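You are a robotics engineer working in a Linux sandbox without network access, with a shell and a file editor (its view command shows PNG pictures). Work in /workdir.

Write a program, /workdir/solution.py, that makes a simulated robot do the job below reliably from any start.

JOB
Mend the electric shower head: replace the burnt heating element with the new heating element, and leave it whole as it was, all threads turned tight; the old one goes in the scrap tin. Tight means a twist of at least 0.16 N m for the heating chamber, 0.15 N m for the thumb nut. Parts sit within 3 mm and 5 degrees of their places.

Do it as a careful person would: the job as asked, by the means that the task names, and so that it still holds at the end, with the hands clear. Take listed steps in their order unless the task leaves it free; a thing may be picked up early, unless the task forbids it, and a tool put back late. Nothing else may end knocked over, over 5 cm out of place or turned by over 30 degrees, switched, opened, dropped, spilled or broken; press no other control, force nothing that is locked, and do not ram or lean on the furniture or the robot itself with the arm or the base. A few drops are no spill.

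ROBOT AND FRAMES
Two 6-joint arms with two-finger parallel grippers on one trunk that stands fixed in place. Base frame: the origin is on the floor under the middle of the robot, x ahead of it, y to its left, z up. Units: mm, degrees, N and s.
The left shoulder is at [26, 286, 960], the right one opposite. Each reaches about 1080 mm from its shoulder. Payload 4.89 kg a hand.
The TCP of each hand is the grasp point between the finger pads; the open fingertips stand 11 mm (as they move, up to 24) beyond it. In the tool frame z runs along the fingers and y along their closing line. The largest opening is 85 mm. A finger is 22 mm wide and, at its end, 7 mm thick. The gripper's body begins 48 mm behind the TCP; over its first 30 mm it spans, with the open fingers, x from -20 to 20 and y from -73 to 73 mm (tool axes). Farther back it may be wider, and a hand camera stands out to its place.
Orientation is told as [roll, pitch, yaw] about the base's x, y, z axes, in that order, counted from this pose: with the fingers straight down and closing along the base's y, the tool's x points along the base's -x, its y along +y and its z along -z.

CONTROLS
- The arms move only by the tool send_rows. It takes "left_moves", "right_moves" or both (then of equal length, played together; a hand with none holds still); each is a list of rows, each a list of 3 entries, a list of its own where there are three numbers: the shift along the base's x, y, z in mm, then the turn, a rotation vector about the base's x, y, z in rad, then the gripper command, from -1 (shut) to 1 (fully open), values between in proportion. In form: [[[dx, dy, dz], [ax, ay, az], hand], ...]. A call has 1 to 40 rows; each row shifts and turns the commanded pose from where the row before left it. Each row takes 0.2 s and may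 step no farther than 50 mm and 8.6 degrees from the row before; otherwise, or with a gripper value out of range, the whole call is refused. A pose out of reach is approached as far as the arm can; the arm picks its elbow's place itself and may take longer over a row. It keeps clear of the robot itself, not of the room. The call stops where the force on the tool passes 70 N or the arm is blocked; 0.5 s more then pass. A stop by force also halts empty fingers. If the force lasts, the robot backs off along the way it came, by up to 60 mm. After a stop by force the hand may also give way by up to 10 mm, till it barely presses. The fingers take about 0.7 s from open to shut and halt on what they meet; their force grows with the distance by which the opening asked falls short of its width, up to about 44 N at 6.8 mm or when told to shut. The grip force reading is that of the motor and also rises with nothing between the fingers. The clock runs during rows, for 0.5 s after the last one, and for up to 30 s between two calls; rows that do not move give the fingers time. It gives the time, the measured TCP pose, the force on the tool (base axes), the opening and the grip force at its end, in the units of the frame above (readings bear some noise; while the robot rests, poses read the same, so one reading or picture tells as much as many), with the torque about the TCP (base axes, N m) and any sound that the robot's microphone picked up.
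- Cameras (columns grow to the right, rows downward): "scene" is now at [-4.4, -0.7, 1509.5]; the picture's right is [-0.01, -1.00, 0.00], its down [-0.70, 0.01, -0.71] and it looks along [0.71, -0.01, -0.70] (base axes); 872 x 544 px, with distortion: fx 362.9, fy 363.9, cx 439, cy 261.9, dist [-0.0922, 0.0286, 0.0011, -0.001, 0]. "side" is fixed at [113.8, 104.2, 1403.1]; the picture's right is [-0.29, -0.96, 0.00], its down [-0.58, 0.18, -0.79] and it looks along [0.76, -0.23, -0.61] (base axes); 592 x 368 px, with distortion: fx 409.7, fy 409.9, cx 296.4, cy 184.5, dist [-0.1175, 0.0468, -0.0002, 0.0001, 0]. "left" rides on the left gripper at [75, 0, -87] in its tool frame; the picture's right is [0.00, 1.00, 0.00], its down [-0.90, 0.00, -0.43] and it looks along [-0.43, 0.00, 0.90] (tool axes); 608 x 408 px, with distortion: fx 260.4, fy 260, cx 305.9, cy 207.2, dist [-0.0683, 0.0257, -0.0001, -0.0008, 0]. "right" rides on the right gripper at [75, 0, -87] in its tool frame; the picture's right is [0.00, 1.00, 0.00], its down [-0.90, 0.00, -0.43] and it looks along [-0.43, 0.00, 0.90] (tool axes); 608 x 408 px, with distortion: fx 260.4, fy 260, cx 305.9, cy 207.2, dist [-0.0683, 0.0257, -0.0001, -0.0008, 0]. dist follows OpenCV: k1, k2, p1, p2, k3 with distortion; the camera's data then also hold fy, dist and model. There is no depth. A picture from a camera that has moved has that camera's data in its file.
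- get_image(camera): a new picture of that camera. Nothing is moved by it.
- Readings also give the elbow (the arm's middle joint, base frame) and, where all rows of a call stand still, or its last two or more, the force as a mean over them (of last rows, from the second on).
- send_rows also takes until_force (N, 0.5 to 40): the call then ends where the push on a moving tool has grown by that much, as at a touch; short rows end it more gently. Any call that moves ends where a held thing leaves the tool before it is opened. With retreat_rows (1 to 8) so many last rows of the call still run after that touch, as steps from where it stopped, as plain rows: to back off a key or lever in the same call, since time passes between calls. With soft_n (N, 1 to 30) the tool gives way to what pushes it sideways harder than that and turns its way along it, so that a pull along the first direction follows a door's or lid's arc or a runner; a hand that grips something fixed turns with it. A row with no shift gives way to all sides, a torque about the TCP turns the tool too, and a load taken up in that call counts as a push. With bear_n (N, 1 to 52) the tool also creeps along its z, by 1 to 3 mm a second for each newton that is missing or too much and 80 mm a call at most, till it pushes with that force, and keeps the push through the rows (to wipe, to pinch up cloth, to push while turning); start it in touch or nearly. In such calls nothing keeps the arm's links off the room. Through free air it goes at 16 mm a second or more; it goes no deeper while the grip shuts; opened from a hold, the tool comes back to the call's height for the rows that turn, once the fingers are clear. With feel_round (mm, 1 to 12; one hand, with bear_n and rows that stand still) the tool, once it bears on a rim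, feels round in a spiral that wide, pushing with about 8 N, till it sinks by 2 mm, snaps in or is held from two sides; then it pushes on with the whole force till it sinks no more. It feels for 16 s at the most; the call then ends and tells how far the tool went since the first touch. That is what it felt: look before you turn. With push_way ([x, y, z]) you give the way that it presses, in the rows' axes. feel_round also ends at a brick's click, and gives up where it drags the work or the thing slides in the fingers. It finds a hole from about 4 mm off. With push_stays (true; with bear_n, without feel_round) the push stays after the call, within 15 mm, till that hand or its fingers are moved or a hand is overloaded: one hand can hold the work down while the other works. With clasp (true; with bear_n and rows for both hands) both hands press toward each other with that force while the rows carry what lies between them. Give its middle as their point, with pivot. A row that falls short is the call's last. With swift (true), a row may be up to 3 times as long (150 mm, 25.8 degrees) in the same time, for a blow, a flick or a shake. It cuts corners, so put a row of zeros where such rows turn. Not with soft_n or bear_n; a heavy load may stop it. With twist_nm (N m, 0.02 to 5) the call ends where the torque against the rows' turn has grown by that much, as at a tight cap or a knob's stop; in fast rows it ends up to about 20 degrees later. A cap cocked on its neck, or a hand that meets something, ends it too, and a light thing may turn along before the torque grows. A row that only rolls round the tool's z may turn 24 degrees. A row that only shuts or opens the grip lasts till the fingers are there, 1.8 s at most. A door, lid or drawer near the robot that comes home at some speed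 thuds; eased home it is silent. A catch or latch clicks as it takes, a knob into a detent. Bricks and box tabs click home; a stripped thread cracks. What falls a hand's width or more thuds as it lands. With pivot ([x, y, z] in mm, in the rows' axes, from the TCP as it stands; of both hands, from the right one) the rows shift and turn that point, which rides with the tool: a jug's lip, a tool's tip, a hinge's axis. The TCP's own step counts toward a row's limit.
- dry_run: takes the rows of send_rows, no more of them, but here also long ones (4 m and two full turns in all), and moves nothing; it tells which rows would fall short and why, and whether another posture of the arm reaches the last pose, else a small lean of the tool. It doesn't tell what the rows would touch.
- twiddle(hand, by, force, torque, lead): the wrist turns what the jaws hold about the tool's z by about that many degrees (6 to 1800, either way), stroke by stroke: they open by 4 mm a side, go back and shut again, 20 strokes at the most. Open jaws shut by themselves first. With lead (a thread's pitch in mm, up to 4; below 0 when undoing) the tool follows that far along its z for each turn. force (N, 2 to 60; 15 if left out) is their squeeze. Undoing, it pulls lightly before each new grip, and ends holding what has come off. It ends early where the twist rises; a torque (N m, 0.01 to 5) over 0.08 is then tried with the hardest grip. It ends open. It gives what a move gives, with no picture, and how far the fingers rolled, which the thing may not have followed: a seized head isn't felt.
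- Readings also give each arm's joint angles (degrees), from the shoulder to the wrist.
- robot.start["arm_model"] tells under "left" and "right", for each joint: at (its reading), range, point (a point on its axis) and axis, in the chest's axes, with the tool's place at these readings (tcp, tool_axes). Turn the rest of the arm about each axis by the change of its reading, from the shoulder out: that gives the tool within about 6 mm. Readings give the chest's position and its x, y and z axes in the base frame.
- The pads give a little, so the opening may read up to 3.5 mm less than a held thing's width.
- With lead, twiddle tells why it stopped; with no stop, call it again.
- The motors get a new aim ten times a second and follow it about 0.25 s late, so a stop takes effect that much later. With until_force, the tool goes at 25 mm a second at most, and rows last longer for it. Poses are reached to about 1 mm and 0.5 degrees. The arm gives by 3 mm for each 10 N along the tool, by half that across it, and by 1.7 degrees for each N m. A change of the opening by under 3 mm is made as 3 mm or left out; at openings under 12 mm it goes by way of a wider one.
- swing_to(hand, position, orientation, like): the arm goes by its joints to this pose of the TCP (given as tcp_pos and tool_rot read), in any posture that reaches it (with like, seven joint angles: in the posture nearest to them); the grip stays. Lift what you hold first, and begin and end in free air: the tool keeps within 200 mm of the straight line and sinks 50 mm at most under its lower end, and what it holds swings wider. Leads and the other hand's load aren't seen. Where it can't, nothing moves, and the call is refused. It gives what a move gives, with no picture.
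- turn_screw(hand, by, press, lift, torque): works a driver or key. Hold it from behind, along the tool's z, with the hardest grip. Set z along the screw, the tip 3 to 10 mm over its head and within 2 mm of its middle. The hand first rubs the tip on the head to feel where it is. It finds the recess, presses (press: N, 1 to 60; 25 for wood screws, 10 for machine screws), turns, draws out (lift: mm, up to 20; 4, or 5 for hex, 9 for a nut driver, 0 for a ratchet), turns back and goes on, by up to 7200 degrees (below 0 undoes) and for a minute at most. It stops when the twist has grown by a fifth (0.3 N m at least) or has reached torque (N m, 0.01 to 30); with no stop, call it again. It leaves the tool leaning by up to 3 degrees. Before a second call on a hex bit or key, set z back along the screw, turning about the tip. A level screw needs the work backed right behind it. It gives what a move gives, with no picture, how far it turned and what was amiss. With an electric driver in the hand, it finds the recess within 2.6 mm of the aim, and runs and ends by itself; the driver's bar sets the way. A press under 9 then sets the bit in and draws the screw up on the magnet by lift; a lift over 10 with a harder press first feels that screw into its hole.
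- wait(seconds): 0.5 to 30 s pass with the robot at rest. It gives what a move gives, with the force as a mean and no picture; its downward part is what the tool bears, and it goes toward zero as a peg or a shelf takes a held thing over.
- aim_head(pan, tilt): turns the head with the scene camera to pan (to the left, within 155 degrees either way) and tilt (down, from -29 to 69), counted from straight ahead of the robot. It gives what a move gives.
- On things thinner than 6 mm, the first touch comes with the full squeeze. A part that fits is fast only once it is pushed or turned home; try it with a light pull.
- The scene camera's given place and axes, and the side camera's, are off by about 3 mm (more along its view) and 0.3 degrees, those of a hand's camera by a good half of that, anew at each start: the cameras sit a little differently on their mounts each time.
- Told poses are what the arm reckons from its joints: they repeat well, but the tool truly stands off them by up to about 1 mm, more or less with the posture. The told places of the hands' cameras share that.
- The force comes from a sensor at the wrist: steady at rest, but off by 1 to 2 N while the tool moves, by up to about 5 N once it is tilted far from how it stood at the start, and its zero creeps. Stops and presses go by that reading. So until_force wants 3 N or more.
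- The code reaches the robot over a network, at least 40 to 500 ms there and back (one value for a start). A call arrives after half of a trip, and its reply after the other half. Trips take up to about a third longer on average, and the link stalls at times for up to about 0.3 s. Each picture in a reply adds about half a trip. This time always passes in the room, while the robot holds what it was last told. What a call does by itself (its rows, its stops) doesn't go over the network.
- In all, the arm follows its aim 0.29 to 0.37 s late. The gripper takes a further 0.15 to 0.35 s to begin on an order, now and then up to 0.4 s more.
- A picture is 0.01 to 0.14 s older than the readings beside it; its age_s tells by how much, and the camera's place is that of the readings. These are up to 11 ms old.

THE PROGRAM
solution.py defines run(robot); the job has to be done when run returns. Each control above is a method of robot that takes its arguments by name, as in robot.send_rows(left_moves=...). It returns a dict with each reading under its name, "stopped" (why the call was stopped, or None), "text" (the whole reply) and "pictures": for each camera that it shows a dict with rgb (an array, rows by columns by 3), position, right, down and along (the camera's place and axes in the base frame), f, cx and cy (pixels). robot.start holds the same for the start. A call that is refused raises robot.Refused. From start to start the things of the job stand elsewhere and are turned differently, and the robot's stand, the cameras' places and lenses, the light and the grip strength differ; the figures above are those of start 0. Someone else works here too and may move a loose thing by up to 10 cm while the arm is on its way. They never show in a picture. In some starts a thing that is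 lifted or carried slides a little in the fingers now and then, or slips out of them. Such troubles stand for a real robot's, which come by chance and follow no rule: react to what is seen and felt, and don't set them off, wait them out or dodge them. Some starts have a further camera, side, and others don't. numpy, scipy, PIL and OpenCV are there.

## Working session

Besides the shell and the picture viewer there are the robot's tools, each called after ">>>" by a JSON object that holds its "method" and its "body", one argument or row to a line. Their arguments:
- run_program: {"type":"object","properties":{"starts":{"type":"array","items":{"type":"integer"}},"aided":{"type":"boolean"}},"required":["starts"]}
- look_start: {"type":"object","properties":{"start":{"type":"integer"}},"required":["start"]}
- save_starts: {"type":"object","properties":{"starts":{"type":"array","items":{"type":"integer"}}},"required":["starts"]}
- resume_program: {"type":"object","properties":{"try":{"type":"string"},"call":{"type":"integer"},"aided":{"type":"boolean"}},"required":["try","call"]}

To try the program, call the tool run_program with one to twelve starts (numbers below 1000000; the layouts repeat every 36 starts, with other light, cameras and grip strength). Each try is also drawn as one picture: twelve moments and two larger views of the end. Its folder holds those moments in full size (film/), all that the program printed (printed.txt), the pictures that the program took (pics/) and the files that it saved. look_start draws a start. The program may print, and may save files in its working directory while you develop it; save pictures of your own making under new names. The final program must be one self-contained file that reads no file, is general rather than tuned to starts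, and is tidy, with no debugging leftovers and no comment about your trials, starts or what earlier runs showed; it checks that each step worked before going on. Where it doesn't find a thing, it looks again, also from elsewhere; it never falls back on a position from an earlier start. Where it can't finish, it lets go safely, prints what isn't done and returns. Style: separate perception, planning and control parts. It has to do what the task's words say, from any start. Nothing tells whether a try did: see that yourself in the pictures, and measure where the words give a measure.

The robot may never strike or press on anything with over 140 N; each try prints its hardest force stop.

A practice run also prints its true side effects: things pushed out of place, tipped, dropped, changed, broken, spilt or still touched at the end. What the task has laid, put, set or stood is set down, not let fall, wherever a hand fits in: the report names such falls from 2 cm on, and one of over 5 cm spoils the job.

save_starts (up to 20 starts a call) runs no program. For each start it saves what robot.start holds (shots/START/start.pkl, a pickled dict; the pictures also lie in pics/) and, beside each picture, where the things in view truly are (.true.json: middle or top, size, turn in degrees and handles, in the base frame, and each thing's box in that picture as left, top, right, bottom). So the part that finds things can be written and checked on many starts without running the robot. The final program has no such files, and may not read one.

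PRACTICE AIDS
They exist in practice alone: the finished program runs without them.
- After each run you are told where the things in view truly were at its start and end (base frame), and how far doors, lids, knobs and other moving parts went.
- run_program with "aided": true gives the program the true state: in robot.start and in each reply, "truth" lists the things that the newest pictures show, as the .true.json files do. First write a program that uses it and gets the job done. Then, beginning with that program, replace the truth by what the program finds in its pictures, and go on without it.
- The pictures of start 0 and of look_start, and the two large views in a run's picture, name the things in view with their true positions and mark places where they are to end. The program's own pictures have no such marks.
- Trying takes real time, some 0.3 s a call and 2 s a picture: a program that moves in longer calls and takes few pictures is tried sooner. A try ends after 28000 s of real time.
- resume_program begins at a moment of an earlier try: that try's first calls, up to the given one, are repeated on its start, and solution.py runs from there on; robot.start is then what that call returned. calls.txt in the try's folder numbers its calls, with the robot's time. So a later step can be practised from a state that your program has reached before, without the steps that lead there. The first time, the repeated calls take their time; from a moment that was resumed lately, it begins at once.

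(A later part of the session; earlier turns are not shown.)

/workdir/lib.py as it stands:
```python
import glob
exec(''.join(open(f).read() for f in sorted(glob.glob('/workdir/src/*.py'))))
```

```bash
cd /workdir && sed -n 231,610p src/60_job.py
```

```text
            self.seek_part(part, xy)


class Repair(Bench):
    """Takes the shower head apart, swaps the element and builds the head up again."""
    TRIES = 8
    MEETING = Spot(np.array([660.0, -80.0])).pose.raised(280.0)     # where one hand passes a part to the other
    SPOTS_CLOSE_BY = sorted(grid((0, 0), 1.8, 1.8, 0.9).reshape(-1, 2), key=np.linalg.norm)[:21]

    def run(self):
        outer = (NUT, SEAL, FACE, SIEVE, CHAMBER)
        steps = ([("take off", part, self.lay_aside) for part in outer]
                 + [("scrap", OLD, self.scrap), ("plug in", NEW, self.plug_in)]
                 + [("put back", part, self.put_on) for part in reversed(outer)])
        try:
            self.persist(self.survey)
            while steps:
                self.persist(self.bring, *steps[0][1:])
                steps.pop(0)
        except Exception as error:
            print(f"Stopped: {error}. Not done: " + ", ".join(f"{verb} the {part.name}" for verb, part, _ in steps) + ".")
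        self.withdraw()

    def persist(self, step, *arguments):
        """Do a step, and after a setback do it afresh."""
        setback = None
        for self.attempt in range(self.TRIES):
            try:
                if setback:
                    self.get_clear(isinstance(setback, Blocked))
                return step(*arguments)
            except Setback as error:
                print(f"Setback: {error}.")
                setback = error
        raise Failure(setback)

    def get_clear(self, blocked):
        """Lift the right hand clear, with a part only if that is loose. If a way was blocked, clear the left hand away."""
        right = self.right
        if self.grasp and (not right.held_width or self.grasp.part in self.layout.fitted):
            right.open(self.grasp.part.width + 16)
            self.grasp = None
        self.rise(self.layout.tallest + HEADROOM + (self.grasp.foot[2] if self.grasp else self.HOVER))
        if blocked:
            self.release_head()

    def withdraw(self):
        """Put down what is still held, and take both hands clear."""
        with suppress(Exception):
            self.get_clear(False)
            if self.grasp:
                self.lay_aside(self.grasp.part)
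        with suppress(Exception):
            if self.right.held_width:
                self.right.feel(self.right.aim.raised(-self.foot_height() - 5), 4.0)
                self.let_go(self.layout.tallest)
        with suppress(Exception):
            self.release_head()
        with suppress(Exception):
            self.rise(220.0)

    def bring(self, part, deliver):
        """Take a part from wherever it is, and deliver it."""
        layout = self.layout
        if not self.grasp and not layout.has(part):
            self.locate(part)
        if part in layout.fitted:
            self.take_off(part)
        elif part in layout.laid or part in layout.in_block:
            self.pick_up(part)
        if self.grasp and abs(self.grasp.lean) > 45 and part not in RINGS:
            self.stand_up(part)
        while self.grasp and self.grasp.lean:
            self.lay_aside(part)
            self.pick_up(part)
        if self.grasp:
            deliver(part)

    # ---- taking and letting go ----

    def close_on(self, grasp, pose):
        """Go down round a part that is in some pose, and take it."""
        right, part = self.right, grasp.part
        if right.feel(grasp.around(pose, right.aim.yaw), 8.0):
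            raise Setback(f"the fingers met something over the {part.name}")
        if not right.grip(part.width, part.squeeze):
            right.open(part.width + 16)
            raise Setback(f"the fingers missed the {part.name}")
        self.grasp = grasp.taken(right.pose, pose)

    def let_go(self, top):
        """Open the fingers, and rise over a height."""
        self.right.open(self.grasp.part.width + 16)
        self.grasp = None
        self.rise(top + self.HOVER, 20.0)

    def stand_up(self, part):
        """Have the left hand hold a part that was taken lying, so that the right one can take it from above."""
        left, right, upright = self.left, self.right, Grasp.planned(part)
        beside = Pose(self.MEETING.point((0, 0, part.tips - 20)), tool_axes(-45, -105))
        yaw = 45 if self.grasp.lean > 0 else -135
        self.go(self.grasp.around(self.MEETING, yaw))
        left.open(part.width + 30)
        self.go_left(beside.advanced(-90))
        if left.feel(beside, 8.0) or not left.grip(part.width):
            raise Blocked(f"the left hand missed the {part.name}")
        right.open(part.width + 20)
        self.grasp = None
        right.move([right.aim.advanced(-60), upright.around(self.MEETING.raised(90), yaw)])
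        self.close_on(upright, self.MEETING)
        left.open(part.width + 30)
        left.move([beside.advanced(-90)])
        self.go_left(self.LEFT_REST)

    # ---- at the table ----

    def over_part(self, part):
        """Bring the open right hand over a part, and give the grasp to take it in."""
        layout, spare, grasp = self.layout, part in self.layout.in_block, None
        spot = layout.block if spare else layout.laid[part]

        def pose_over():
            nonlocal grasp
            grasp, yaw, room = self.planner.way_to_take(part, spot, self.right.aim.yaw + 30 * self.attempt)
            if room < 4 and not spot.base and self.shift_head_from(part, spot.xy):
                raise Setback(f"the {part.name} was too close to the head for the fingers")
            if self.left.held_width and (room < 12 or grasp.lean or not self.planner.can_lift(part, spot)):
                self.release_head()
                return pose_over()
            over = grasp.around(layout.pose_of(part), yaw).raised(part.height + 10 + self.HOVER - part.hang)
            return self.right.model.drawn_in(over)

        if self.hover(BLOCK if spare else part_shape(part, spot.tilt), spot, pose_over):
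            return grasp
        if spare:
            self.seek_thing(part.name, BLOCK, spot)
        else:
            if self.attempt:
                self.shift_head_from(part, spot.xy)
            self.seek_part(part, spot.xy)
        raise Setback(f"the {part.name} was not where it had been")

    def lay_aside(self, part):
        xy, yaw = self.planner.resting_place(self.grasp)
        spot = self.grasp.spot(xy, yaw)
        self.go(self.grasp.over(xy, HEADROOM + 4, yaw))
        self.look()
        touched = self.right.feel(self.grasp.over(xy, -9, yaw), 3.5, 2.5)
        if not touched or self.foot_height() > part.resting(spot.tilt).position[2] + 12:
            raise Setback(f"the {part.name} did not meet the table")
        self.layout.laid[part] = spot
        self.let_go(part.height + 10)
        if not find_near(self.look(), part_shape(part, spot.tilt), spot):
            self.seek_part(part, xy)

    def pick_up(self, part):
        """Take a part from the table or, the spare element, from its block."""
        layout, right = self.layout, self.right
        spare = part in layout.in_block
        right.open(part.width + 24)
        self.close_on(self.over_part(part), layout.pose_of(part))
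        on_face = not spare and layout.laid[part].base
        layout.take(part)
        right.move([right.aim.raised(HEADROOM)], 6.0)
        if on_face:
            self.start_over(part, "may have leant on the spray face's hub")
        if spare:
            right.move([right.aim.raised(38)], 15.0)
            slot = find_near(self.look(), SLOT, layout.block) or layout.block
            self.grasp.spin = slot.yaw - right.pose.yaw

    def scrap(self, part):
        right, tin = self.right, self.layout.tin
        if not self.hover(TIN, tin, lambda: self.planner.tin_pose(self.grasp).raised(70 + 12 * self.attempt)):
            self.seek_thing("scrap tin", TIN, tin)
            raise Setback("the scrap tin was not where it had been")
        pose = self.planner.tin_pose(self.grasp)
        self.go(pose.raised(70))
        right.move([pose.raised(14)], 15.0)
        right.feel(pose.raised(-12), 3.5, 2.0)
        if not find_near(self.look(), TIN, tin):
            raise Setback("the scrap tin was not under the hand")
        self.let_go(right.aim.position[2] - TABLE_Z + 40)
        if not self.see_in_tin():
            raise Setback(f"the {part.name} was not seen in the scrap tin")
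        self.layout.in_tin.append(part)

    # ---- at the head ----

    def over_head(self, part, yaws=None, prefer=None):
        """Have the left hand hold the head, and bring the right one over it, turned so that it can go down to a part's seat."""
        layout, newly_held = self.layout, not self.left.held_width

        def pose_over(yaws, prefer):
            grasp = self.grasp or Grasp.planned(part)
            over = layout.head_top + (HEADROOM if self.grasp else self.HOVER - part.hang)
            yaw, _ = self.planner.best_yaw(lambda yaw: [grasp.over(layout.head.xy, height, yaw) for height in (over, part.seat)],
                                           part.width + 18, but=PARTS, yaws=yaws, prefer=prefer)
            return grasp.over(layout.head.xy, over, yaw)

        if newly_held:
            if not self.planner.can_work():
                self.fetch_head()
            self.go(pose_over(layout.head.yaw + np.array([90.0, -90.0]), None))
            self.hold_head()
        self.go(pose_over(yaws, prefer))
        view = self.look()
        if newly_held or FACE not in layout.fitted:     # the face has too much play to tell a small shift by
            self.see_head(view)

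    def fetch_head(self):
        """Bring the head to where both hands can work: lifted by its thumb nut if that is in reach, else slid by its pipe."""
        layout, right, head, grasp = self.layout, self.right, self.layout.head, Grasp.planned(NUT)
        if NUT not in layout.fitted or not self.planner.in_reach(head.xy, NUT.seat + NUT.hang + 30):
            return self.shift_head(head.xy)
        if not self.hover(with_pipe(layout.fitted), head, lambda: grasp.over(head.xy, NUT.seat + 30, self.planner.outward(head.xy))):
            self.seek_head()
            raise Setback("the shower head was not where it had been")
        spot = self.planner.work_spot(right, grasp.over(head.xy, NUT.seat, right.aim.yaw), head.xy)
        self.close_on(grasp, layout.pose_of(NUT))
        there = head.carries(right.aim, spot)
        right.move([right.aim.raised(8), there.raised(8)], 5.0)
        right.feel(there.raised(-5), 4.0, 2.5)
        head.move_to(spot)
        self.let_go(layout.head_top)

    def take_off(self, part):
        """Free a part from the head and lift it clear."""
        layout = self.layout
        self.right.open(part.width + 18)
        self.over_head(part)
        if part.pitch:
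            self.unscrew(part)
        else:
            self.close_on(Grasp.planned(part), layout.pose_of(part))
        layout.take(part)
        self.right.nudge(12.0, 2.0, 0)
        self.rise(layout.head_top + HEADROOM + self.grasp.foot[2], 12.0)

    def regrip(self, part, rise, clockwise):
        """Open, turn the wrist as far as it goes one way, and take a part again that stands so high over its seat."""
        right = self.right
        right.open(part.width + 14)
        self.grasp = None
        right.roll(right.roll_room()[0 if clockwise else 1])
        right.tare()
        self.close_on(Grasp.planned(part), self.layout.head.pose.raised(part.seat + rise))

    def unscrew(self, part):
        right, rise = self.right, 0.0
        for stroke in range(part.strokes):
            self.regrip(part, min(rise, part.thread), clockwise=True)
            if stroke == 0:
                if self.attempt and not right.tug():    # it has fallen back, and only rests on its thread
                    return
                right.roll(30.0, step=5.0)
            turn_by = right.roll_room()[1]
            right.roll(turn_by, part.pitch * turn_by / 360, 18.0)
            rise += part.pitch * turn_by / 360
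            if rise > part.thread - 1.5 * part.pitch and not right.tug():
                return
        raise Setback(f"the {part.name} did not come off its thread")

    def lower_into_place(self, yaw, rim, has_gone_in):
        """Lower the held part past a rim till it rests, there and at spots close by, till has_gone_in(count of tries)."""
        right, part, head = self.right, self.grasp.part, self.layout.head
        right.tare()
        if right.feel(self.grasp.over(head.xy, rim + 10, yaw), 6.0):
            raise Setback(f"the {part.name} met something over its place")
        for count, offset in enumerate(self.SPOTS_CLOSE_BY):
            right.move([self.grasp.over(head.xy + offset, rim + 5, yaw)], 12.0)
            right.feel(self.grasp.over(head.xy + offset, part.seat + part.thread - 9, yaw), 4.0, 2.5)
            if has_gone_in(count):
                return
            right.nudge(4.0, 4.0, 0)
        self.start_over(part, "did not go into its place")

    def leave_fitted(self, part):
        """Let go of a part on the head, and see that it is down on its seat."""
        self.let_go(self.layout.head_top)
        rise = self.see_seated(part)
        if rise is None and not part.pitch:     # the twist of a screwed part has shown that it is there
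            self.seek_part(part, self.layout.head.xy)
            raise Setback(f"the {part.name} did not stay on the head")
        if rise is not None and rise > 3.5:
            self.take_off(part)
            self.start_over(part, "was not down on its seat")

    def start_over(self, part, fault, upside_down=False):
        """Set down and taken afresh, a part sits true in the fingers. An element cannot stand on its blade, and is kept."""
        if part.stands:
            self.get_clear(False)
            self.lay_aside(part)
        if upside_down and self.layout.laid[part].tilt == STANDING:
            self.layout.laid[part].tilt = UPSIDE_DOWN
        raise Setback(f"the {part.name} {fault}")

    def plug_in(self, part):
        """The element's blade goes into a slot that runs along the pipe."""
        right, head = self.right, self.layout.head
        self.over_head(part, head.yaw - self.grasp.spin + np.array([0.0, 180.0]))
        yaw = right.aim.yaw + wrap(head.yaw - self.grasp.spin - right.aim.yaw, 180)
        self.lower_into_place(yaw, SOCKET_TOP, lambda count: self.foot_height() < SOCKET_TOP - 4
                              or self.wind_in(91 if self.attempt or count > 4 else 21))
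        self.rig.heard = ""
        for _ in range(16):
            right.nudge(-1.5, still=3)
            if right.lift > (20.0 if "snap" in self.rig.heard else 32.0):
                break
        right.ease()
        if "snap" not in self.rig.heard and not right.tug():
            raise Setback(f"the {part.name} did not snap in")
        self.layout.fitted.append(part)
        self.leave_fitted(part)

    def wind_in(self, reach):
        """Turn the element to and fro on the socket's rim, with a light push, and tell whether its blade drops in."""
        right, start, turned = self.right, self.foot_height(), 0
        least, most = right.roll_room()
        least = int(np.clip(-reach, least, most - 2 * reach))
        for goal in (2, -2, *range(-7, least - 1, -7), *range(0, least + 2 * reach + 1, 7)):
            right.roll(goal - turned, step=0.5 if abs(goal) == 2 else 1.2 if abs(goal - turned) < 10 else 4.0, bear_n=5.0)
            turned = goal
            if self.foot_height() < start - 3.0 or abs(right.twist) > 0.2:
                right.untwist()
                return True
        return False

    def put_on(self, part):
        layout, right = self.layout, self.right
        rim = {CHAMBER: RING_TOP, FACE: STUD_TOP - FACE_ROOF, NUT: STUD_TOP + 3}.get(part, STUD_TOP)
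        if part.pitch:
            self.over_head(part, [self.planner.turned_back(layout.head.xy)])
            self.lower_into_place(right.aim.yaw, rim, lambda _: self.catch_thread(part))
        else:
            self.over_head(part, prefer=layout.head.yaw - self.grasp.spin)
            self.lower_into_place(right.aim.yaw, rim, lambda _: self.foot_height() < (rim + 2 * part.seat) / 3)
        layout.fitted.append(part)
        if part.pitch:
            self.screw_on(part)
        self.leave_fitted(part)

    def catch_thread(self, part):
        """Turn a part clockwise with a light push, and tell whether its thread has taken."""
        self.right.roll(self.right.roll_room()[0], step=part.pace, bear_n=4.0, twist_nm=0.11)
        past_thread = self.foot_height() < part.seat + 3
        if self.right.tug():
            return True
        if past_thread and part is NUT:
            self.start_over(part, "is upside down", upside_down=True)
        return False

    def screw_on(self, part):
        right, rise = self.right, part.thread - part.pitch * WRIST_RANGE / 180
        for _ in range(part.strokes):
            self.regrip(part, max(rise, 0.0), clockwise=False)
            turn_by = right.roll_room()[0]
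            if right.roll(turn_by, part.pitch * turn_by / 360, part.pace, twist_nm=0.11) and self.tighten(part):
                return
            rise += part.pitch * turn_by / 360
        raise Setback(f"the {part.name} did not come tight")

    def tighten(self, part):
        """Turn on in small steps, and tell whether the twist has come well over what is asked for."""
        right, twists, most = self.right, [0.0, 0.0], 0.0
        for count in range(60):
            if right.roll_room()[0] > -3:
                self.regrip(part, 0.0, clockwise=False)
            right.roll(-3.0, still=3)
            twists.append(right.twist)
            most = max(most, np.median(twists[-3:]))    # a single reading may be a spike
            if most > part.twist or count > 10 and most < 0.08:
                break
        return most > part.least_twist + 0.04


def run(robot):
    Repair(robot).run()
```

```bash
cd /workdir && head -12 /tmp/fzg.out | cut -c1-400; grep FAIL /tmp/f.txt | cut -c1-1500; cat fuzz.py
```

```text
    121 ok        29 warn 
warn 2002 L29 -45 [ -78. -728.] [ 530. -180.] -72 18s 892 carried 1 mm 24 deg | moved head [817. -40.]>[798.  25.] | carried 15 mm 12 deg
warn 2007 L25 -45 [ -78. -728.] [ 502. -226.] -49 50s 1114 carried 16 mm 0 deg | moved heating chamber [ 809. -223.]>[ 897. -198.]
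warn 2008 L26 -45 [ -78. -728.] [ 579. -189.] -71 161s 1046 carried 15 mm 24 deg | moved head [831. -82.]>[783. -30.]
warn 2015 L33 -45 [ -28. -779.] [ 654. -204.] 53 11s 1184 carried 16 mm 1 deg | moved spray face [764.  42.]>[837.  69.] | slip: lean 15   
warn 2021 L5 -45 [ -77. -779.] [ 607. -180.] 58 14s 1256 drew 33 mm 0 deg | moved seal ring [804.   8.]>[710.  39.]
warn 2022 L6 -45 [ -78. -728.] [ 663. -173.] -39 8s 982 drew 30 mm 0 deg | moved head [ 886. -131.]>[ 833. -205.]
warn 2027 L11 -45 [ -78. -728.] [ 474. -343.] -20 13s 1055 moved head [ 662. -118.]>[ 726. -135.] | right has no free way. @chamber:pick_up
warn 2030 L14 -45 [-127. -778.] [ 523. -193.] 34 9s 1011 carried 16 mm 1 deg | moved head [858. -46.]>[ 925. -107.] | drew 34 mm 0 deg
warn 2041 L20 -45 [ -77. -779.] [ 476. -172.] 41 18s 981 moved head [820.  38.]>[819. 135.] | drew 64 mm 0 deg
warn 2046 L25 -45 [ -78. -728.] [ 508. -205.] -59 13s 891 carried 15 mm 12 deg | moved head [770. -44.]>[696.  14.]
warn 2052 L14 -45 [-127. -778.] [ 486. -198.] -53 6s 1192 carried 16 mm 0 deg | moved heating chamber [564.  12.]>[520.  80.]
FAIL 22 L34 1s 184 moved head [ 473. -557.]>[ 485. -650.] | Stopped: the left hand cannot reach the shower head's pipe. Not done:  @nut:take_off/over_head/shift_head/go
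FAIL 64 L16 1s 184 moved head [ 606. -518.]>[ 637. -608.] | Stopped: the left hand cannot reach the shower head's pipe. Not done:  @nut:take_off/over_head/shift_head/go
FAIL 99 L3 1s 197 moved head [ 538. -554.]>[ 496. -638.] | Stopped: the left hand cannot reach the shower head's pipe. Not done:  @nut:take_off/over_head/shift_head/go
"""Kinematic stand-in for the robot: runs the whole job with true perception, to find planner dead ends."""
import sys,pickle,glob,time,traceback,os,ds
os.environ['OMP_NUM_THREADS']=os.environ['OPENBLAS_NUM_THREADS']='1'
import lib
from lib import *
MAPS=pickle.load(open('v/maps.pkl','rb')); W=None; VERB=False
def caller(n=2):
    f=sys._getframe(n)
    while f.f_code.co_name=='g': f=f.f_back
    return f.f_code.co_name
def where():
    f=sys._getframe(1); names=[]; part=''
    while f:
        if isinstance(f.f_locals.get('self'),Repair) and f.f_code.co_name not in('run','<lambda>','persist','bring'): names.append(f.f_code.co_name)
        if isinstance(f.f_locals.get('part'),Part): part=f.f_locals['part'].name.split()[-1 if 'element' not in f.f_locals['part'].name else 0]+':'
        f=f.f_back
    return part+'/'.join(names[::-1])
def note(s):
    W.notes.append(s)
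    if VERB: print('   NOTE',s)
lib.print=lambda s:note(s[:70]+' @'+W.last)
class World: pass
class SimArm(Arm):
    def __init__(s,rig,hand):
        s.rig,s.hand=rig,hand; s.model=Kinematics(rig.readings,hand); s._pose=Arm.pose.fget(s); s._opening=85.; s.aim,s.asked,s.held_width=s._pose,85.,None
    pose=property(lambda s:s._pose); opening=property(lambda s:s._opening); lift=twist=0.0
    def tare(s): pass
    def ease(s): pass
    def open(s,o):
        s.asked=s._opening=min(o,85.); s.held_width=None
    def grip(s,width,squeeze=0.): s._opening=s.held_width=width; return True
    def tug(s): return caller()!='unscrew'
    def nudge(s,height,step=1.5,still=2):
        s.rig.heard='snap'
        if height>0: s.send([(UP*height,np.zeros(3))])
    def feel(s,goal,force,step=5.):
        touch=force in(3.5,4.0)
        r=s.follow(s.model.glide(s.aim,goal.raised(9) if touch else goal,15.))
        return touch or bool(r)
    def send(s,steps,still=0,**o):
        poses=[]; p=s.aim; W.last=where()
        for a,b in steps: p=Pose(p.position+a,Rotation.from_rotvec(b).as_matrix()@p.axes); poses.append(p)
        if not poses: return None
        W.rows+=len(poses); pos,ax=np.array([q.position for q in poses]),np.array([q.axes for q in poses])
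        ok=s.model.reaches(pos,ax,np.array([0,0,1,0,-12,0])); n=len(poses) if ok.all() else int(np.argmin(ok)); why=None if ok.all() else 'out of reach'
        if n:
            c,r=s.model.balls(pos[:n],ax[:n],s._opening,W.job.grasp if s.hand=='right' and s.held_width else None); other=s.rig.arms['left' if s.hand=='right' else 'right']
            g=gaps_to_balls(c,r,*other.balls())
            if g.min()<3 and 'stand_up' not in W.last: n=int(np.argmax(g<3)); why='meets other arm'
            if n:
                g=gaps_to_posts(c[:n],r,W.hard).min()
                if g<0: note('HIT leaflet %.0f %s @%s'%(g,s.hand,W.last))
                if caller(3)=='move' and caller(4) in('go','go_left','near_pipe','survey'):
                    g=gaps_to_posts(c[:n],r,true_layout().posts()).min()
                    if g<-3: note('HIT thing %.0f %s @%s'%(g,s.hand,W.last))
                s.aim=poses[n-1]; s._pose=s.aim.shifted(W.rng.normal(0,.35,3))
        if VERB: print(s.hand[0],W.last,len(poses),s.aim.position.round(),round(s.aim.yaw),why or '')
        if why: note('STOP %s %s @%s'%(s.hand,why,W.last)); s.aim=s._pose
        return why
_wt=Planner.way_to_take
def _wt2(self,part,spot,prefer):
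    r=_wt(self,part,spot,prefer)
    if VERB: print('   TAKE',part.name,spot.xy.round(),round(spot.yaw),spot.tilt,'head',self.layout.head.xy.round(),'lean',r[0].lean,'yaw %.0f room %.1f'%r[1:])
    return r
Planner.way_to_take=_wt2
def true_layout():
    L=copy(W.job.layout); L.head=W.head; L.block=W.block; L.tin=W.tin; L.laid={p:W.laid.get(p,s) for p,s in L.laid.items()}; return L
class SimView:
    def __init__(s,pose): s.tool=pose
    def past(s,g): return s
    between=past
    def sees(s,xy):
        if s.tool is None: return True
        l=s.tool.local(at(xy,TABLE_Z+20))-(75,0,-87); z=l@(-.43,0,.9); return z>0 and abs(l[1]/z)<1.1 and -.75<l@(-.9,0,-.43)/z<.42
class SimRig(Rig):
    def __init__(s,robot): s.readings=dict(robot); s.arms={h:SimArm(s,h) for h in('left','right')}; s.heard=''; s.mount=None
    def first_views(s): return [SimView(None)]
    def look(s,c): return SimView(s.arms[c].pose if c=='right' else None)
    def face(s,xy): pass
lib.Rig=SimRig
def seen(spot): return Spot(spot.xy+W.rng.normal(0,.5,2),spot.yaw+W.rng.normal(0,.5),spot.tilt%180)
def thing(shape):
    if shape in(BLOCK,SLOT,SPARE): return W.block
    if shape is TIN: return W.tin
    for d in(SHAPES,LYING_SHAPES):
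        for p,sh in d.items():
            if sh is shape: return W.laid.get(p)
    return W.head
def f_near(view,shape,guess):
    t=thing(shape); return replace(seen(t),tilt=guess.tilt) if t and distance(t.xy,guess.xy)<9 and view.sees(t.xy) else None
def f_in(t,views,tiles): return seen(t) if t and len(tiles) and np.abs(np.array(tiles)-t.xy).max(1).min()<36 and any(v.sees(t.xy) for v in views) else None
lib.find_near=f_near; lib.find_within=lambda v,sh,tiles,others=():f_in(thing(sh),v,tiles); lib.find_head=lambda v,tiles,f:f_in(W.head,[v],tiles)
lib.find_part=lambda v,p,tiles:f_in(W.laid.get(p),[v],tiles); lib.calibrate=lambda v,h,f:(seen(W.head),None); lib.find_held=lambda v,g:g
lib.find_on_face=lambda *a:None; lib.find_seated=lambda v,h,p:None if caller()=='locate' else 0.; lib.lies_in_tin=lambda v,t:OLD not in W.laid
def add(self,views):
    self.seen,self.wood,self.floor=W.map; _add(self,[])
_add=TableMap.add; TableMap.add=add
def spin(self,part):
    self.regrip(part,0.,clockwise=False); self.right.roll(self.right.roll_room()[0]*W.rng.random())
Repair.screw_on=spin
def wrapm(cls,name,before=None,after=None):
    f=getattr(cls,name)
    def g(self,*a,**k):
        if before: before(self,*a)
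        r=f(self,*a,**k)
        if after: after(self,*a)
        return r
    setattr(cls,name,g)
def put(self,top):
    if caller(3)=='lay_aside': W.laid[self.grasp.part]=copy(self.layout.laid[self.grasp.part])
wrapm(Repair,'let_go',before=put)
def carried(self,top):
    if caller(3)=='fetch_head':
        h=self.layout.head; note('carried %.0f mm %.0f deg'%(distance(h.xy,W.head.xy),wrap(h.yaw-W.head.yaw))); W.head=copy(h)
wrapm(Repair,'let_go',before=carried)
wrapm(Repair,'close_on',after=lambda self,g,p:W.laid.pop(g.part,None))
def drawn(self):
    if self.left.held_width and caller(3)=='shift_head':
        new=Spot(self.left.pose.point(W.in_left.position)[:2],W.head.yaw+wrap(self.left.pose.yaw-W.left_yaw)); note(('slip: ' if distance(new.xy,W.head.xy)<47 and W.wedge else '')+'drew %.0f mm %.0f deg'%(distance(new.xy,W.head.xy),wrap(new.yaw-W.head.yaw))); W.head=new
def held(self,pose): W.in_left=Pose(self.left.pose.local(W.head.pose.position),None); W.left_yaw=self.left.pose.yaw
wrapm(Bench,'release_head',before=drawn); wrapm(Bench,'close_on_pipe',after=held)
def free_place(xy,radius,but,least,most):
    L=true_layout(); posts=np.concatenate([L.posts(but),L.table.clutter]); 
    if but==('head',): posts=posts[np.linalg.norm(posts[:,:2]-xy,axis=1)>100]
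    if but==('block',) or but==('tin',): posts=posts[np.linalg.norm(posts[:,:2]-xy,axis=1)>77]
    if W.job.left.held_width:
        c,r=W.job.left.balls(); low=c[:,2]-r<TABLE_Z+60; posts=np.concatenate([posts,np.column_stack([c[low,:2],r[low],r[low]])])
    for _ in range(40):
        new=xy+heading(W.rng.uniform(0,360))*W.rng.uniform(least,most)
        if (np.linalg.norm(posts[:,:2]-new,axis=1)-posts[:,2]).min()>radius+W.margin and L.table.room_at(new)[0]>radius*.7+15: return new
    return xy
def meddle(key):
    def f(self,*a):
        k=key if key!='part' else a[0]
        if W.move==k or W.move=='block' and k is NEW and NEW in self.layout.in_block:
            t={'head':W.head,'tin':W.tin,'block':W.block}.get(W.move) or W.laid.get(k)
            if t:
                r={'head':62,'tin':70,'block':48}.get(W.move) or k.radius
                new=free_place(t.xy,r,(W.move,),60,100); note('moved %s %s>%s'%(getattr(W.move,'name',W.move),t.xy.round(),new.round())); t.xy=new; W.move=None
    return f
wrapm(Repair,'over_part',before=meddle('part')); wrapm(Repair,'scrap',before=meddle('tin')); wrapm(Bench,'hold_head',before=meddle('head'))
def slipping(name):
    def f(self,part):
        if W.slip==(name,part):
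            W.slip=None; right=self.right; self.rise(self.layout.tallest+HEADROOM+self.grasp.foot[2]); xy=free_place(right.pose.position[:2],max(part.radius,part.height/2*(part in LYING_SHAPES)),(),0,130)
            if W.wedge:
                a=W.head.yaw+W.rng.choice([-1,1])*W.rng.uniform(30,150); ly=not part.stands or part in(*RINGS,CHAMBER) and W.rng.random()<.5; way=W.rng.choice([0,90,180,270])
                r=part.radius if not ly or way%180 else 7 if part in RINGS else 29 if way==0 else 75*(part is CHAMBER) or 31
                W.laid[part]=Spot(W.head.xy+heading(a)*(50+r),a+way,90*ly); right.held_width=None; note('slip %s at %d lying %s way %d'%(part.name,wrap(a-W.head.yaw),ly,way)); raise Setback('slipped')
            if np.any(xy!=right.pose.position[:2]):
                W.laid[part]=Spot(xy,W.rng.uniform(0,360),90*(not part.stands or part in RINGS or part is CHAMBER and W.rng.random()<.5)); right.held_width=None
                note('slip %s %s lying %s'%(part.name,xy.round(),W.laid[part].tilt)); raise Setback('slipped')
    return f
for n in('lay_aside','put_on','scrap','plug_in'): wrapm(Repair,n,before=slipping(n))
def flip(self,*a):
    if W.flip and self.grasp.part is NUT: W.flip=False; self.start_over(NUT,'slipped',True)
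wrapm(Repair,'lower_into_place',before=flip)
wrapm(Repair,'lay_aside',before=lambda self,p:self.grasp.lean and note('slip: lean %d'%self.grasp.lean+' '*len(W.notes)))
_starts={}
def one(seed,jitter,trouble):
    global W
    W=World(); rng=W.rng=np.random.default_rng(seed); keys=sorted(MAPS); s=keys[seed%len(keys)]; m=MAPS[s]; W.notes=[]; W.rows=0; W.last=''; W.laid={}; W.margin=8
    if s not in _starts: _starts[s]={k:v for k,v in ds.start(s%36)[0].items() if k!='pictures'}
    seen_,wood,floor=(m[k].astype(float) for k in('seen','wood','floor'))
    for k,r in(('head',105),('tin',100)):
        near=(np.linalg.norm(TableMap.CELLS-m[k][0],axis=2)<r)&(floor<.4*seen_); wood[near]=seen_[near]
    W.map=seen_,wood,floor
    W.head,W.block,W.tin=(Spot(m[k][0]+rng.uniform(-1,1,2)*jitter*a,m[k][1]+rng.uniform(-1,1)*jitter*b) for k,a,b in(('head',1,1),('block',1,1),('tin',.7,1)))
    tag=''
    if jitter==7:
        n=np.array(m['T']['woven napkin']['xy'][:2]); th=-45 if n[1]>200 else -90; t=np.array([rng.uniform(455,665),rng.uniform(-345,-168)]); y=rng.uniform(-77,72)
        W.head=Spot(n+turn(UP,th)[:2,:2]@t,y+th+180); tag='%d %s %s %.0f'%(th,(turn(UP,-th)[:2,:2]@-n).round(),t.round(),y)
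    lf=m['T'].get('leaflet'); W.hard=np.zeros((0,4)) if not lf else np.array([(*Spot(lf['xy'],lf['yaw']).point(a,-72+.55*z,0)[:2],4,TABLE_Z+z) for a in range(-185,186,20) for z in range(15,266,25)])
    W.move=W.slip=None
    if trouble==1: W.move=[NUT,SEAL,FACE,SIEVE,CHAMBER,'head','head','head','tin','block'][rng.integers(10)]
    W.wedge=trouble==5
    if trouble==6: W.move="head"
    if trouble in(2,5): W.slip=[(n,p) for n in('lay_aside','put_on') for p in PARTS[:5]].__add__([('scrap',OLD),('plug_in',NEW)])[rng.integers(12)]
    if trouble==3: W.slip=[(n,p) for n in('lay_aside','put_on') for p in RINGS][rng.integers(4)]
    W.flip=trouble==4
    t=time.time(); W.job=Repair(_starts[s]); W.job.run()
    bad=any(n.startswith('Stopped') for n in W.notes); odd=[n for n in W.notes if not n.startswith(('Setback: slipped',)) and 'not where it had been' not in n and 'too close' not in n]
    out=[]
    for n in odd:
        if n not in out: out.append(n)
    print('FAIL' if bad else 'warn' if any(not n.startswith(('moved','slip')) for n in odd) else 'ok  ',seed,'L%d'%(s%36),tag,'%.0fs'%(time.time()-t),W.rows,' | '.join(out),flush=True)
if __name__=='__main__':
    a,b,jitter,trouble=map(int,sys.argv[1:5]); VERB=a+1==b
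    for seed in range(a,b): one(seed,jitter,trouble)
```

```bash
cd /workdir && cat dev/log.py dev/zone.py dev/zone_plan.txt; ls runs | tail -20
```

```text
# ---------------- dev: logging and data set ----------------
import pickle, sys, traceback, time
_n=[0]
_out=open('log.txt','w',buffering=1); _print=print
def log(*a): _print(*a,file=_out)
def print(*a):
    _print('[%d]'%_calls[0],*a); log('SAY',*a)
    if str(a[0]).startswith('Stopped'): log(traceback.format_exc())
_init=Bench.__init__; _job=[]
def _keep(self,robot): _job.append(self); _init(self,robot)
Bench.__init__=_keep
def _where():
    f=sys._getframe(2); names=[]; part=''
    while f:
        s=f.f_locals.get('self')
        if type(s).__name__=='Repair' and f.f_code.co_name not in('run','go','<lambda>','persist','bring','look','pose_over','views_of'):
            names.append(f.f_code.co_name)
        p=f.f_locals.get('part')
        if isinstance(p,Part): part=p.name.split()[-1 if 'element' not in p.name else 0]+':'
        f=f.f_back
    return part+'/'.join(names[::-1])
_call=Rig.call; _last_truth={}; _calls=[0]
def _logged(self,control,**a):
    r=_call(self,control,**a); _calls[0]+=1
    h='left' if 'left_moves' in a else 'right'
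    if control=='send_rows':
        rows=a[h+'_moves']; d=np.sum([x[0] for x in rows],0); w=np.degrees(np.sum([x[1] for x in rows],0))
        o=' '.join('%s=%s'%(k[:4],v) for k,v in a.items() if 'moves' not in k)
        st=r['stopped'] or ''
        st='TOUCH' if 'changed by as much' in st else 'TWIST' if 'torque grew' in st else st and 'STOP '+st[:230]
        s='%3d %.0f %s %s n%d %s %s g%.0f %s > p%s y%.0f F%s T%.2f w%.1f %s %s'%(_calls[0],r['time'],_where(),h[0].upper(),len(rows),'d%s'%d.round(1).tolist() if np.abs(d).max()>.05 else '','w%s'%w.round().astype(int).tolist() if np.abs(w).max()>.5 else '',(rows[-1][2]+1)*42.5,o,r[h+'_tcp_pos'],r[h+'_tool_rot'][2],r[h+'_wrist_force'],r[h+'_ft_torque'][2],r[h+'_gripper_width'],'HEARD '+str(r['heard']) if r.get('heard') else '',st)
        log(' '.join(s.replace(', ',',').split()))
        odd=[k for k in r if not k.startswith(('time','left_','right_','chest','head','text','stopped','pictures','truth','heard','right joints','left joints'))]
        if odd: log('      ODD',{k:r[k] for k in odd})
    return r
Rig.call=_logged
_view=Rig.view; _truth={}
def _saved(self,camera,picture):
    v=_view(self,camera,picture); truth=self.readings.get('truth') or []
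    v.truth={t['name']:t for t in truth}; _n[0]+=1; _truth.update(v.truth)
    job=_job[-1]
    L=job.layout; where=_where()
    rec=dict(camera=camera,where=where,pic={**picture,'rgb':cv2.imencode('.png',picture['rgb'])[1]},truth=v.truth,mount=self.mount,
        arms={h:(a.pose.position,a.pose.axes,a.opening,*a.balls()) for h,a in self.arms.items()},
        fitted=[p.name for p in L.fitted],laid={p.name:s.xy for p,s in L.laid.items()},held=job.grasp and job.grasp.part.name,foot=job.grasp and job.grasp.foot,
        head=L.head and (L.head.xy,L.head.yaw),block=L.block and (L.block.xy,L.block.yaw),tin=L.tin and (L.tin.xy,L.tin.yaw),hold=bool(job.left.held_width))
    pickle.dump(rec,open('d%03d.pkl'%_n[0],'wb'))
    line=''
    for name,t in v.truth.items():
        c=np.array(t.get('centre',t.get('top')),float); old=_last_truth.get(name)
        if job.grasp and name==job.grasp.part.name:
            p=self.arms['right'].pose; line+=' | HELD foot %s tilt %s spin %s'%(((c-p.position)@p.axes+[0,0,job.grasp.part.height/2]).round(1).tolist(),t.get('tilt'),round(wrap(t.get('yaw',0)-p.yaw)))
        elif old is not None and (np.abs(old[0]-c)[:2 if 'tin' in name else 3].max()>1.5 or abs((old[1] or 0)-(t.get('tilt') or 0))>2):
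            line+=' | NOW %s %s tilt %s yaw %s'%(name,c.tolist(),t.get('tilt'),t.get('yaw'))
        _last_truth[name]=(c,t.get('tilt'))
    log(('%3d PIC d%03d %s %s%s'%(_calls[0],_n[0],camera,where,line)).replace(', ',','))
    return v
Rig.view=_saved
def _fmt(x):
    if isinstance(x,Spot):
        best=min(_truth.values(),key=lambda t:distance(t.get('centre',t.get('top')),x.xy),default=None)
        return 'Spot(%.1f,%.1f,%.1f%s)'%(*x.xy,x.yaw,' tilt%d'%x.tilt*bool(x.tilt))+(' true %s %s %s'%(best['name'],best.get('centre',best.get('top'))[:2],best.get('yaw')) if best else '')
    if isinstance(x,Grasp): return 'foot%s'%x.foot.round(1).tolist()
    if isinstance(x,tuple): return ' '.join(_fmt(y) for y in x)
    if isinstance(x,np.ndarray): return str(x.round(4).tolist())
    return '%.1f'%x if isinstance(x,float) else str(x)
_depth=[0]
def _spy(name):
    f=globals()[name]
    def g(*a,**k):
        t=time.process_time(); _depth[0]+=1
        try: r=f(*a,**k)
        finally: _depth[0]-=1
        if not _depth[0]: log(('    = %s %s (%.1fs)'%(name,_fmt(r),time.process_time()-t)).replace(', ',','))
        return r
    globals()[name]=g
for _name in ('find_near','find_part','find_within','find_head','calibrate','find_held','find_seated','lies_in_tin'): _spy(_name)
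_route=Planner.route; _nr=[0]
def _route2(self,arm,goal,grasp=None,wanted=14.0):
    r=_route(self,arm,goal,grasp,wanted)
    if r is None and _nr[0]<12:
        _nr[0]+=1; L=self.layout
        pickle.dump(dict(hand=arm.hand,goal=(goal.position,goal.axes),wanted=wanted,obst=L.obstacles(),tallest=L.tallest,
            grasp=grasp and (grasp.part.name,grasp.foot,grasp.lean),arms={a.hand:(a.pose.position,a.pose.axes,a.opening) for a in (self.left,self.right)}),open('noway%02d.pkl'%_nr[0],'wb'))
        log('    NOWAY %d'%_nr[0],arm.hand,_where(),goal.position.round(),self.gaps(arm,[arm.pose,goal],arm.opening,grasp).round(1))
    return r
Planner.route=_route2

# ---------------- dev: drop a part near the head, again and again ----------------
def run(robot):
    sys.path.insert(0,'/workdir'); import ds
    plan=eval(open('/workdir/dev/zone_plan.txt').read()); base='/workdir/runs/'+plan['try']
    start=dict(ds.start(int(plan['try'].rsplit('start')[-1])%36)[0]); start.update(robot.start)
    class R:
        Refused=robot.Refused
        def __getattr__(s,n): return start if n=='start' else getattr(robot,n)
    job=Repair(R()); L=job.layout; P={p.name:p for p in PARTS}; right=job.right
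    def load(n):
        r=pickle.load(open(base+'/d%03d.pkl'%n,'rb')); r['pic']['rgb']=cv2.imdecode(r['pic']['rgb'],1); return r
    rs=[load(n) for n in range(1,plan['pic']+1)]; r=rs[-1]
    L.table.add([View(q['pic'],{h:(Pose(a[0],a[1]),*a[2:]) for h,a in q['arms'].items()},q['camera'] if q['camera'] in q['arms'] else None) for q in rs if 'survey' in q['where'] or q['where']==''])
    L.head,L.block,L.tin=Spot(*r['head']),Spot(*r['block']),Spot(*r['tin']); L.map_clutter(); job.rig.mount=r['mount']
    L.fitted=[P[n] for n in r['fitted']]; L.laid={P[n]:Spot(x) for n,x in r['laid'].items()}
    job.left.held_width=21.0; job.left.asked=0.0
    part=P[plan['part']]; L.take(part); job.grasp=Grasp.planned(part); right.held_width=part.width; right.asked=part.squeeze
    if plan.get('quick'):
        _seek=job.seek; L.table.tiles=lambda side=TILE,f=L.table.tiles: f(side) if side==TILE else np.zeros((0,2))
    for off,way in plan['drops']:
        job.planner.tried_places=[]
        def drop(part):
            job.over_head(part)
            p=job.grasp.over(L.head.xy+off*heading(L.head.yaw+way),L.head_top+16,right.aim.yaw); right.move([p])
            right.held_width=None; right.asked=part.width+10; right.follow([p.raised(5),p.raised(10),p.raised(15)]); right.grip(0); right.held_width=None
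        job.persist(job.bring,part,drop); job.get_clear(False); v=job.look(); t=v.truth.get(part.name)
        c=t and np.array(t['centre']); print('DROP',off,way,'d%03d'%_n[0],t and ('r %.0f z %.0f tilt %s'%(distance(c,L.head.xy),c[2]-TABLE_Z,t.get('tilt'))))
        try: job.persist(job.bring,part,job.lay_aside)
        except Failure as e: print('FAILED',e); break
    job.withdraw()
{'try':'034_start602','pic':21,'part':'spray face','quick':1,'drops':[(105,180),(92,150),(80,210),(68,180),(56,140),(44,220),(32,180),(20,150),(10,200)]}
034_start610
034_start611
035_start603
036_start603
037_start27
037_start3
038_start721
038_start722
038_start723
038_start726
038_start730
038_start734
038_start736
038_start740
038_start741
038_start747
038_start753
038_start754
039_start602
040_start602
```

```bash
cd /workdir && export OMP_NUM_THREADS=1; (python3 fuzz.py 2205 2206 7 2 | tail -32 | cut -c1-220) & (python3 fuzz.py 2295 2296 7 2 | tail -22 | cut -c1-220 > /tmp/o2.txt); wait; echo; cat /tmp/o2.txt
```

```text
r nut:take_off/unscrew 19 [ 890. -205.  878.] -188 
r nut:take_off/unscrew/regrip 16 [ 890. -205.  878.] -160 
r nut:take_off/unscrew/regrip/g/close_on 1 [ 890. -205.  878.] -160 
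r nut:take_off/unscrew 19 [ 890. -205.  879.] -188 
r nut:take_off 1 [ 890. -205.  891.] -188 
r nut:take_off/rise 1 [ 890. -205.  898.] -188 
   NOTE slip thumb nut [ 961. -189.] lying 90
   NOTE Setback: slipped. @nut:g/g/f/rise
r get_clear/rise 2 [ 890. -205.  914.] -188 
r nut:locate/seek_part/seek/views_of/go 21 [ 861. -212.  960.] 15 
r nut:locate/seek_part/seek/find/views_of/go 11 [843. -17. 960.] -56 
   TAKE thumb nut [ 961. -190.] 358 90 head [ 890. -205.] lean 120.0 yaw -2 room -27.7
r nut:pick_up/g/over_part/hover/pose_over/shift_head_from/shift_head/go 10 [ 884. -331.  960.] 6 
l nut:pick_up/g/over_part/hover/pose_over/shift_head_from/shift_head 12 [ 759. -181.  777.] -21 
   NOTE drew 45 mm 0 deg
l nut:pick_up/g/over_part/hover/pose_over/shift_head_from/shift_head/g/release_head 10 [ 696. -157.  897.] -21 
l nut:pick_up/g/over_part/hover/pose_over/shift_head_from/shift_head/g/release_head/go_left 15 [ 450.  420. 1080.] 0 
   NOTE Setback: the thumb nut was too close to the head for the fingers. @nut:pick_up/g/over_part/hover/pose_over/shift_head_from/shift_head/g/release_head/go_left
   TAKE thumb nut [ 961. -190.] 358 90 head [ 846. -214.] lean 120.0 yaw -2 room -37.1
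   NOTE Setback: the right hand has no free way. @get_clear/rise
   TAKE thumb nut [ 961. -190.] 358 90 head [ 846. -214.] lean 120.0 yaw -2 room -37.1
   NOTE Setback: the right hand has no free way. @get_clear/g/release_head/go_left
   TAKE thumb nut [ 961. -190.] 358 90 head [ 846. -214.] lean 120.0 yaw -2 room -37.1
   NOTE Setback: the right hand has no free way. @get_clear/g/release_head/go_left
   TAKE thumb nut [ 961. -190.] 358 90 head [ 846. -214.] lean 120.0 yaw -2 room -37.1
   NOTE Setback: the right hand has no free way. @get_clear/g/release_head/go_left
   TAKE thumb nut [ 961. -190.] 358 90 head [ 846. -214.] lean 120.0 yaw -2 room -37.1
   NOTE Setback: the right hand has no free way. @get_clear/g/release_head/go_left
   TAKE thumb nut [ 961. -190.] 358 90 head [ 846. -214.] lean 120.0 yaw -2 room -37.1
   NOTE Setback: the right hand has no free way. @get_clear/g/release_head/go_left
   NOTE Stopped: the right hand has no free way. Not done: take off the thumb  @get_clear/g/release_head/go_left
FAIL 2205 L31 -45 [-177. -678.] [ 597. -194.] 24 4s 455 slip thumb nut [ 961. -189.] lying 90 | drew 45 mm 0 deg | Setback: the right hand has no free way. @get_clear/rise | Setback: the right hand has no free way. @get_

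r nut:locate/seek_part/seek/find/views_of/go 4 [859. -91. 960.] -11 
   TAKE thumb nut [ 947. -108.] 102 90 head [ 865. -141.] lean -60.0 yaw -78 room -999.0
r nut:pick_up/g/over_part/hover/pose_over/shift_head_from/shift_head/go 6 [ 867. -258.  960.] 11 
l nut:pick_up/g/over_part/hover/pose_over/shift_head_from/shift_head 12 [752. -97. 777.] -40 
   NOTE drew 45 mm 0 deg
l nut:pick_up/g/over_part/hover/pose_over/shift_head_from/shift_head/g/release_head 10 [701. -54. 897.] -40 
l nut:pick_up/g/over_part/hover/pose_over/shift_head_from/shift_head/g/release_head/go_left 15 [ 450.  420. 1080.] 0 
   NOTE Setback: the thumb nut was too close to the head for the fingers. @nut:pick_up/g/over_part/hover/pose_over/shift_head_from/shift_head/g/release_head/go_left
   TAKE thumb nut [ 947. -108.] 102 90 head [ 823. -157.] lean -60.0 yaw -78 room -999.0
   NOTE Setback: the right hand has no free way. @get_clear/rise
   TAKE thumb nut [ 947. -108.] 102 90 head [ 823. -157.] lean -60.0 yaw -78 room -999.0
   NOTE Setback: the right hand has no free way. @get_clear/g/release_head/go_left
   TAKE thumb nut [ 947. -108.] 102 90 head [ 823. -157.] lean -60.0 yaw -78 room -999.0
   NOTE Setback: the right hand has no free way. @get_clear/g/release_head/go_left
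   TAKE thumb nut [ 947. -108.] 102 90 head [ 823. -157.] lean -60.0 yaw -78 room -999.0
   NOTE Setback: the right hand has no free way. @get_clear/g/release_head/go_left
   TAKE thumb nut [ 947. -108.] 102 90 head [ 823. -157.] lean -60.0 yaw -78 room -999.0
   NOTE Setback: the right hand has no free way. @get_clear/g/release_head/go_left
   TAKE thumb nut [ 947. -108.] 102 90 head [ 823. -157.] lean -60.0 yaw -78 room -999.0
   NOTE Setback: the right hand has no free way. @get_clear/g/release_head/go_left
   NOTE Stopped: the right hand has no free way. Not done: take off the thumb  @get_clear/g/release_head/go_left
FAIL 2295 L25 -45 [ -78. -728.] [ 634. -216.] 6 5s 439 slip thumb nut [ 947. -108.] lying 90 | drew 45 mm 0 deg | Setback: the right hand has no free way. @get_clear/rise | Setback: the right hand has no free way. @get_c
```

```bash
cd /workdir && export OMP_NUM_THREADS=1; python3 fuzz.py 2228 2229 7 2 | tail -42 | cut -c1-220
```

```text
r chamber:take_off/unscrew/regrip 13 [783. -27. 898.] -147 
r chamber:take_off/unscrew/regrip/g/close_on 6 [783. -27. 818.] -147 
r chamber:take_off/unscrew 6 [783. -27. 818.] -117 
r chamber:take_off/unscrew 17 [783. -27. 820.] -175 
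r chamber:take_off 1 [783. -27. 832.] -175 
r chamber:take_off/rise 5 [783. -27. 888.] -175 
   NOTE slip heating chamber [907. -13.] lying 90
   NOTE Setback: slipped. @chamber:g/g/f/rise
r chamber:locate/seek_part/seek/views_of/go 21 [757. -41. 960.] 29 
r chamber:locate/seek_part/seek/find/views_of/go 6 [817.  -7. 960.] -4 
   TAKE heating chamber [907. -14.] 113 90 head [783. -27.] lean 60.0 yaw -247 room -999.0
l chamber:pick_up/g/over_part/hover/pose_over/g/release_head 10 [770. 133. 897.] -85 
l chamber:pick_up/g/over_part/hover/pose_over/g/release_head/go_left 12 [ 450.  420. 1080.] 0 
   TAKE heating chamber [907. -14.] 113 90 head [783. -27.] lean 60.0 yaw -247 room -999.0
r chamber:pick_up/g/over_part/hover/go 19 [847.  -6. 868.] -247 
r chamber:pick_up/g/close_on 7 [854.  -2. 855.] -247 out of reach
   NOTE STOP right out of reach @chamber:pick_up/g/close_on
   NOTE Setback: the fingers met something over the heating chamber. @chamber:pick_up/g/close_on
r get_clear/rise 4 [853.  -3. 879.] -247 out of reach
   NOTE STOP right out of reach @get_clear/rise
   NOTE Setback: the right hand was stopped on its way. @get_clear/rise
r get_clear/rise 2 [853.  -2. 879.] -247 out of reach
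   NOTE STOP right out of reach @get_clear/rise
   NOTE Setback: the right hand was stopped on its way. @get_clear/rise
r get_clear/rise 2 [853.  -2. 879.] -247 out of reach
   NOTE STOP right out of reach @get_clear/rise
   NOTE Setback: the right hand was stopped on its way. @get_clear/rise
r get_clear/rise 2 [853.  -2. 879.] -247 out of reach
   NOTE STOP right out of reach @get_clear/rise
   NOTE Setback: the right hand was stopped on its way. @get_clear/rise
r get_clear/rise 2 [853.  -2. 879.] -247 out of reach
   NOTE STOP right out of reach @get_clear/rise
   NOTE Setback: the right hand was stopped on its way. @get_clear/rise
r get_clear/rise 2 [853.  -2. 879.] -247 out of reach
   NOTE STOP right out of reach @get_clear/rise
   NOTE Setback: the right hand was stopped on its way. @get_clear/rise
   NOTE Stopped: the right hand was stopped on its way. Not done: take off the @get_clear/rise
r withdraw/get_clear/rise 2 [853.  -2. 879.] -247 out of reach
   NOTE STOP right out of reach @withdraw/get_clear/rise
r withdraw/rise 6 [853.  -2. 879.] -247 out of reach
   NOTE STOP right out of reach @withdraw/rise
FAIL 2228 L20 -45 [ -77. -779.] [ 496. -244.] -40 4s 634 slip heating chamber [907. -13.] lying 90 | STOP right out of reach @chamber:pick_up/g/close_on | Setback: the fingers met something over the heating chamber. @cha
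```

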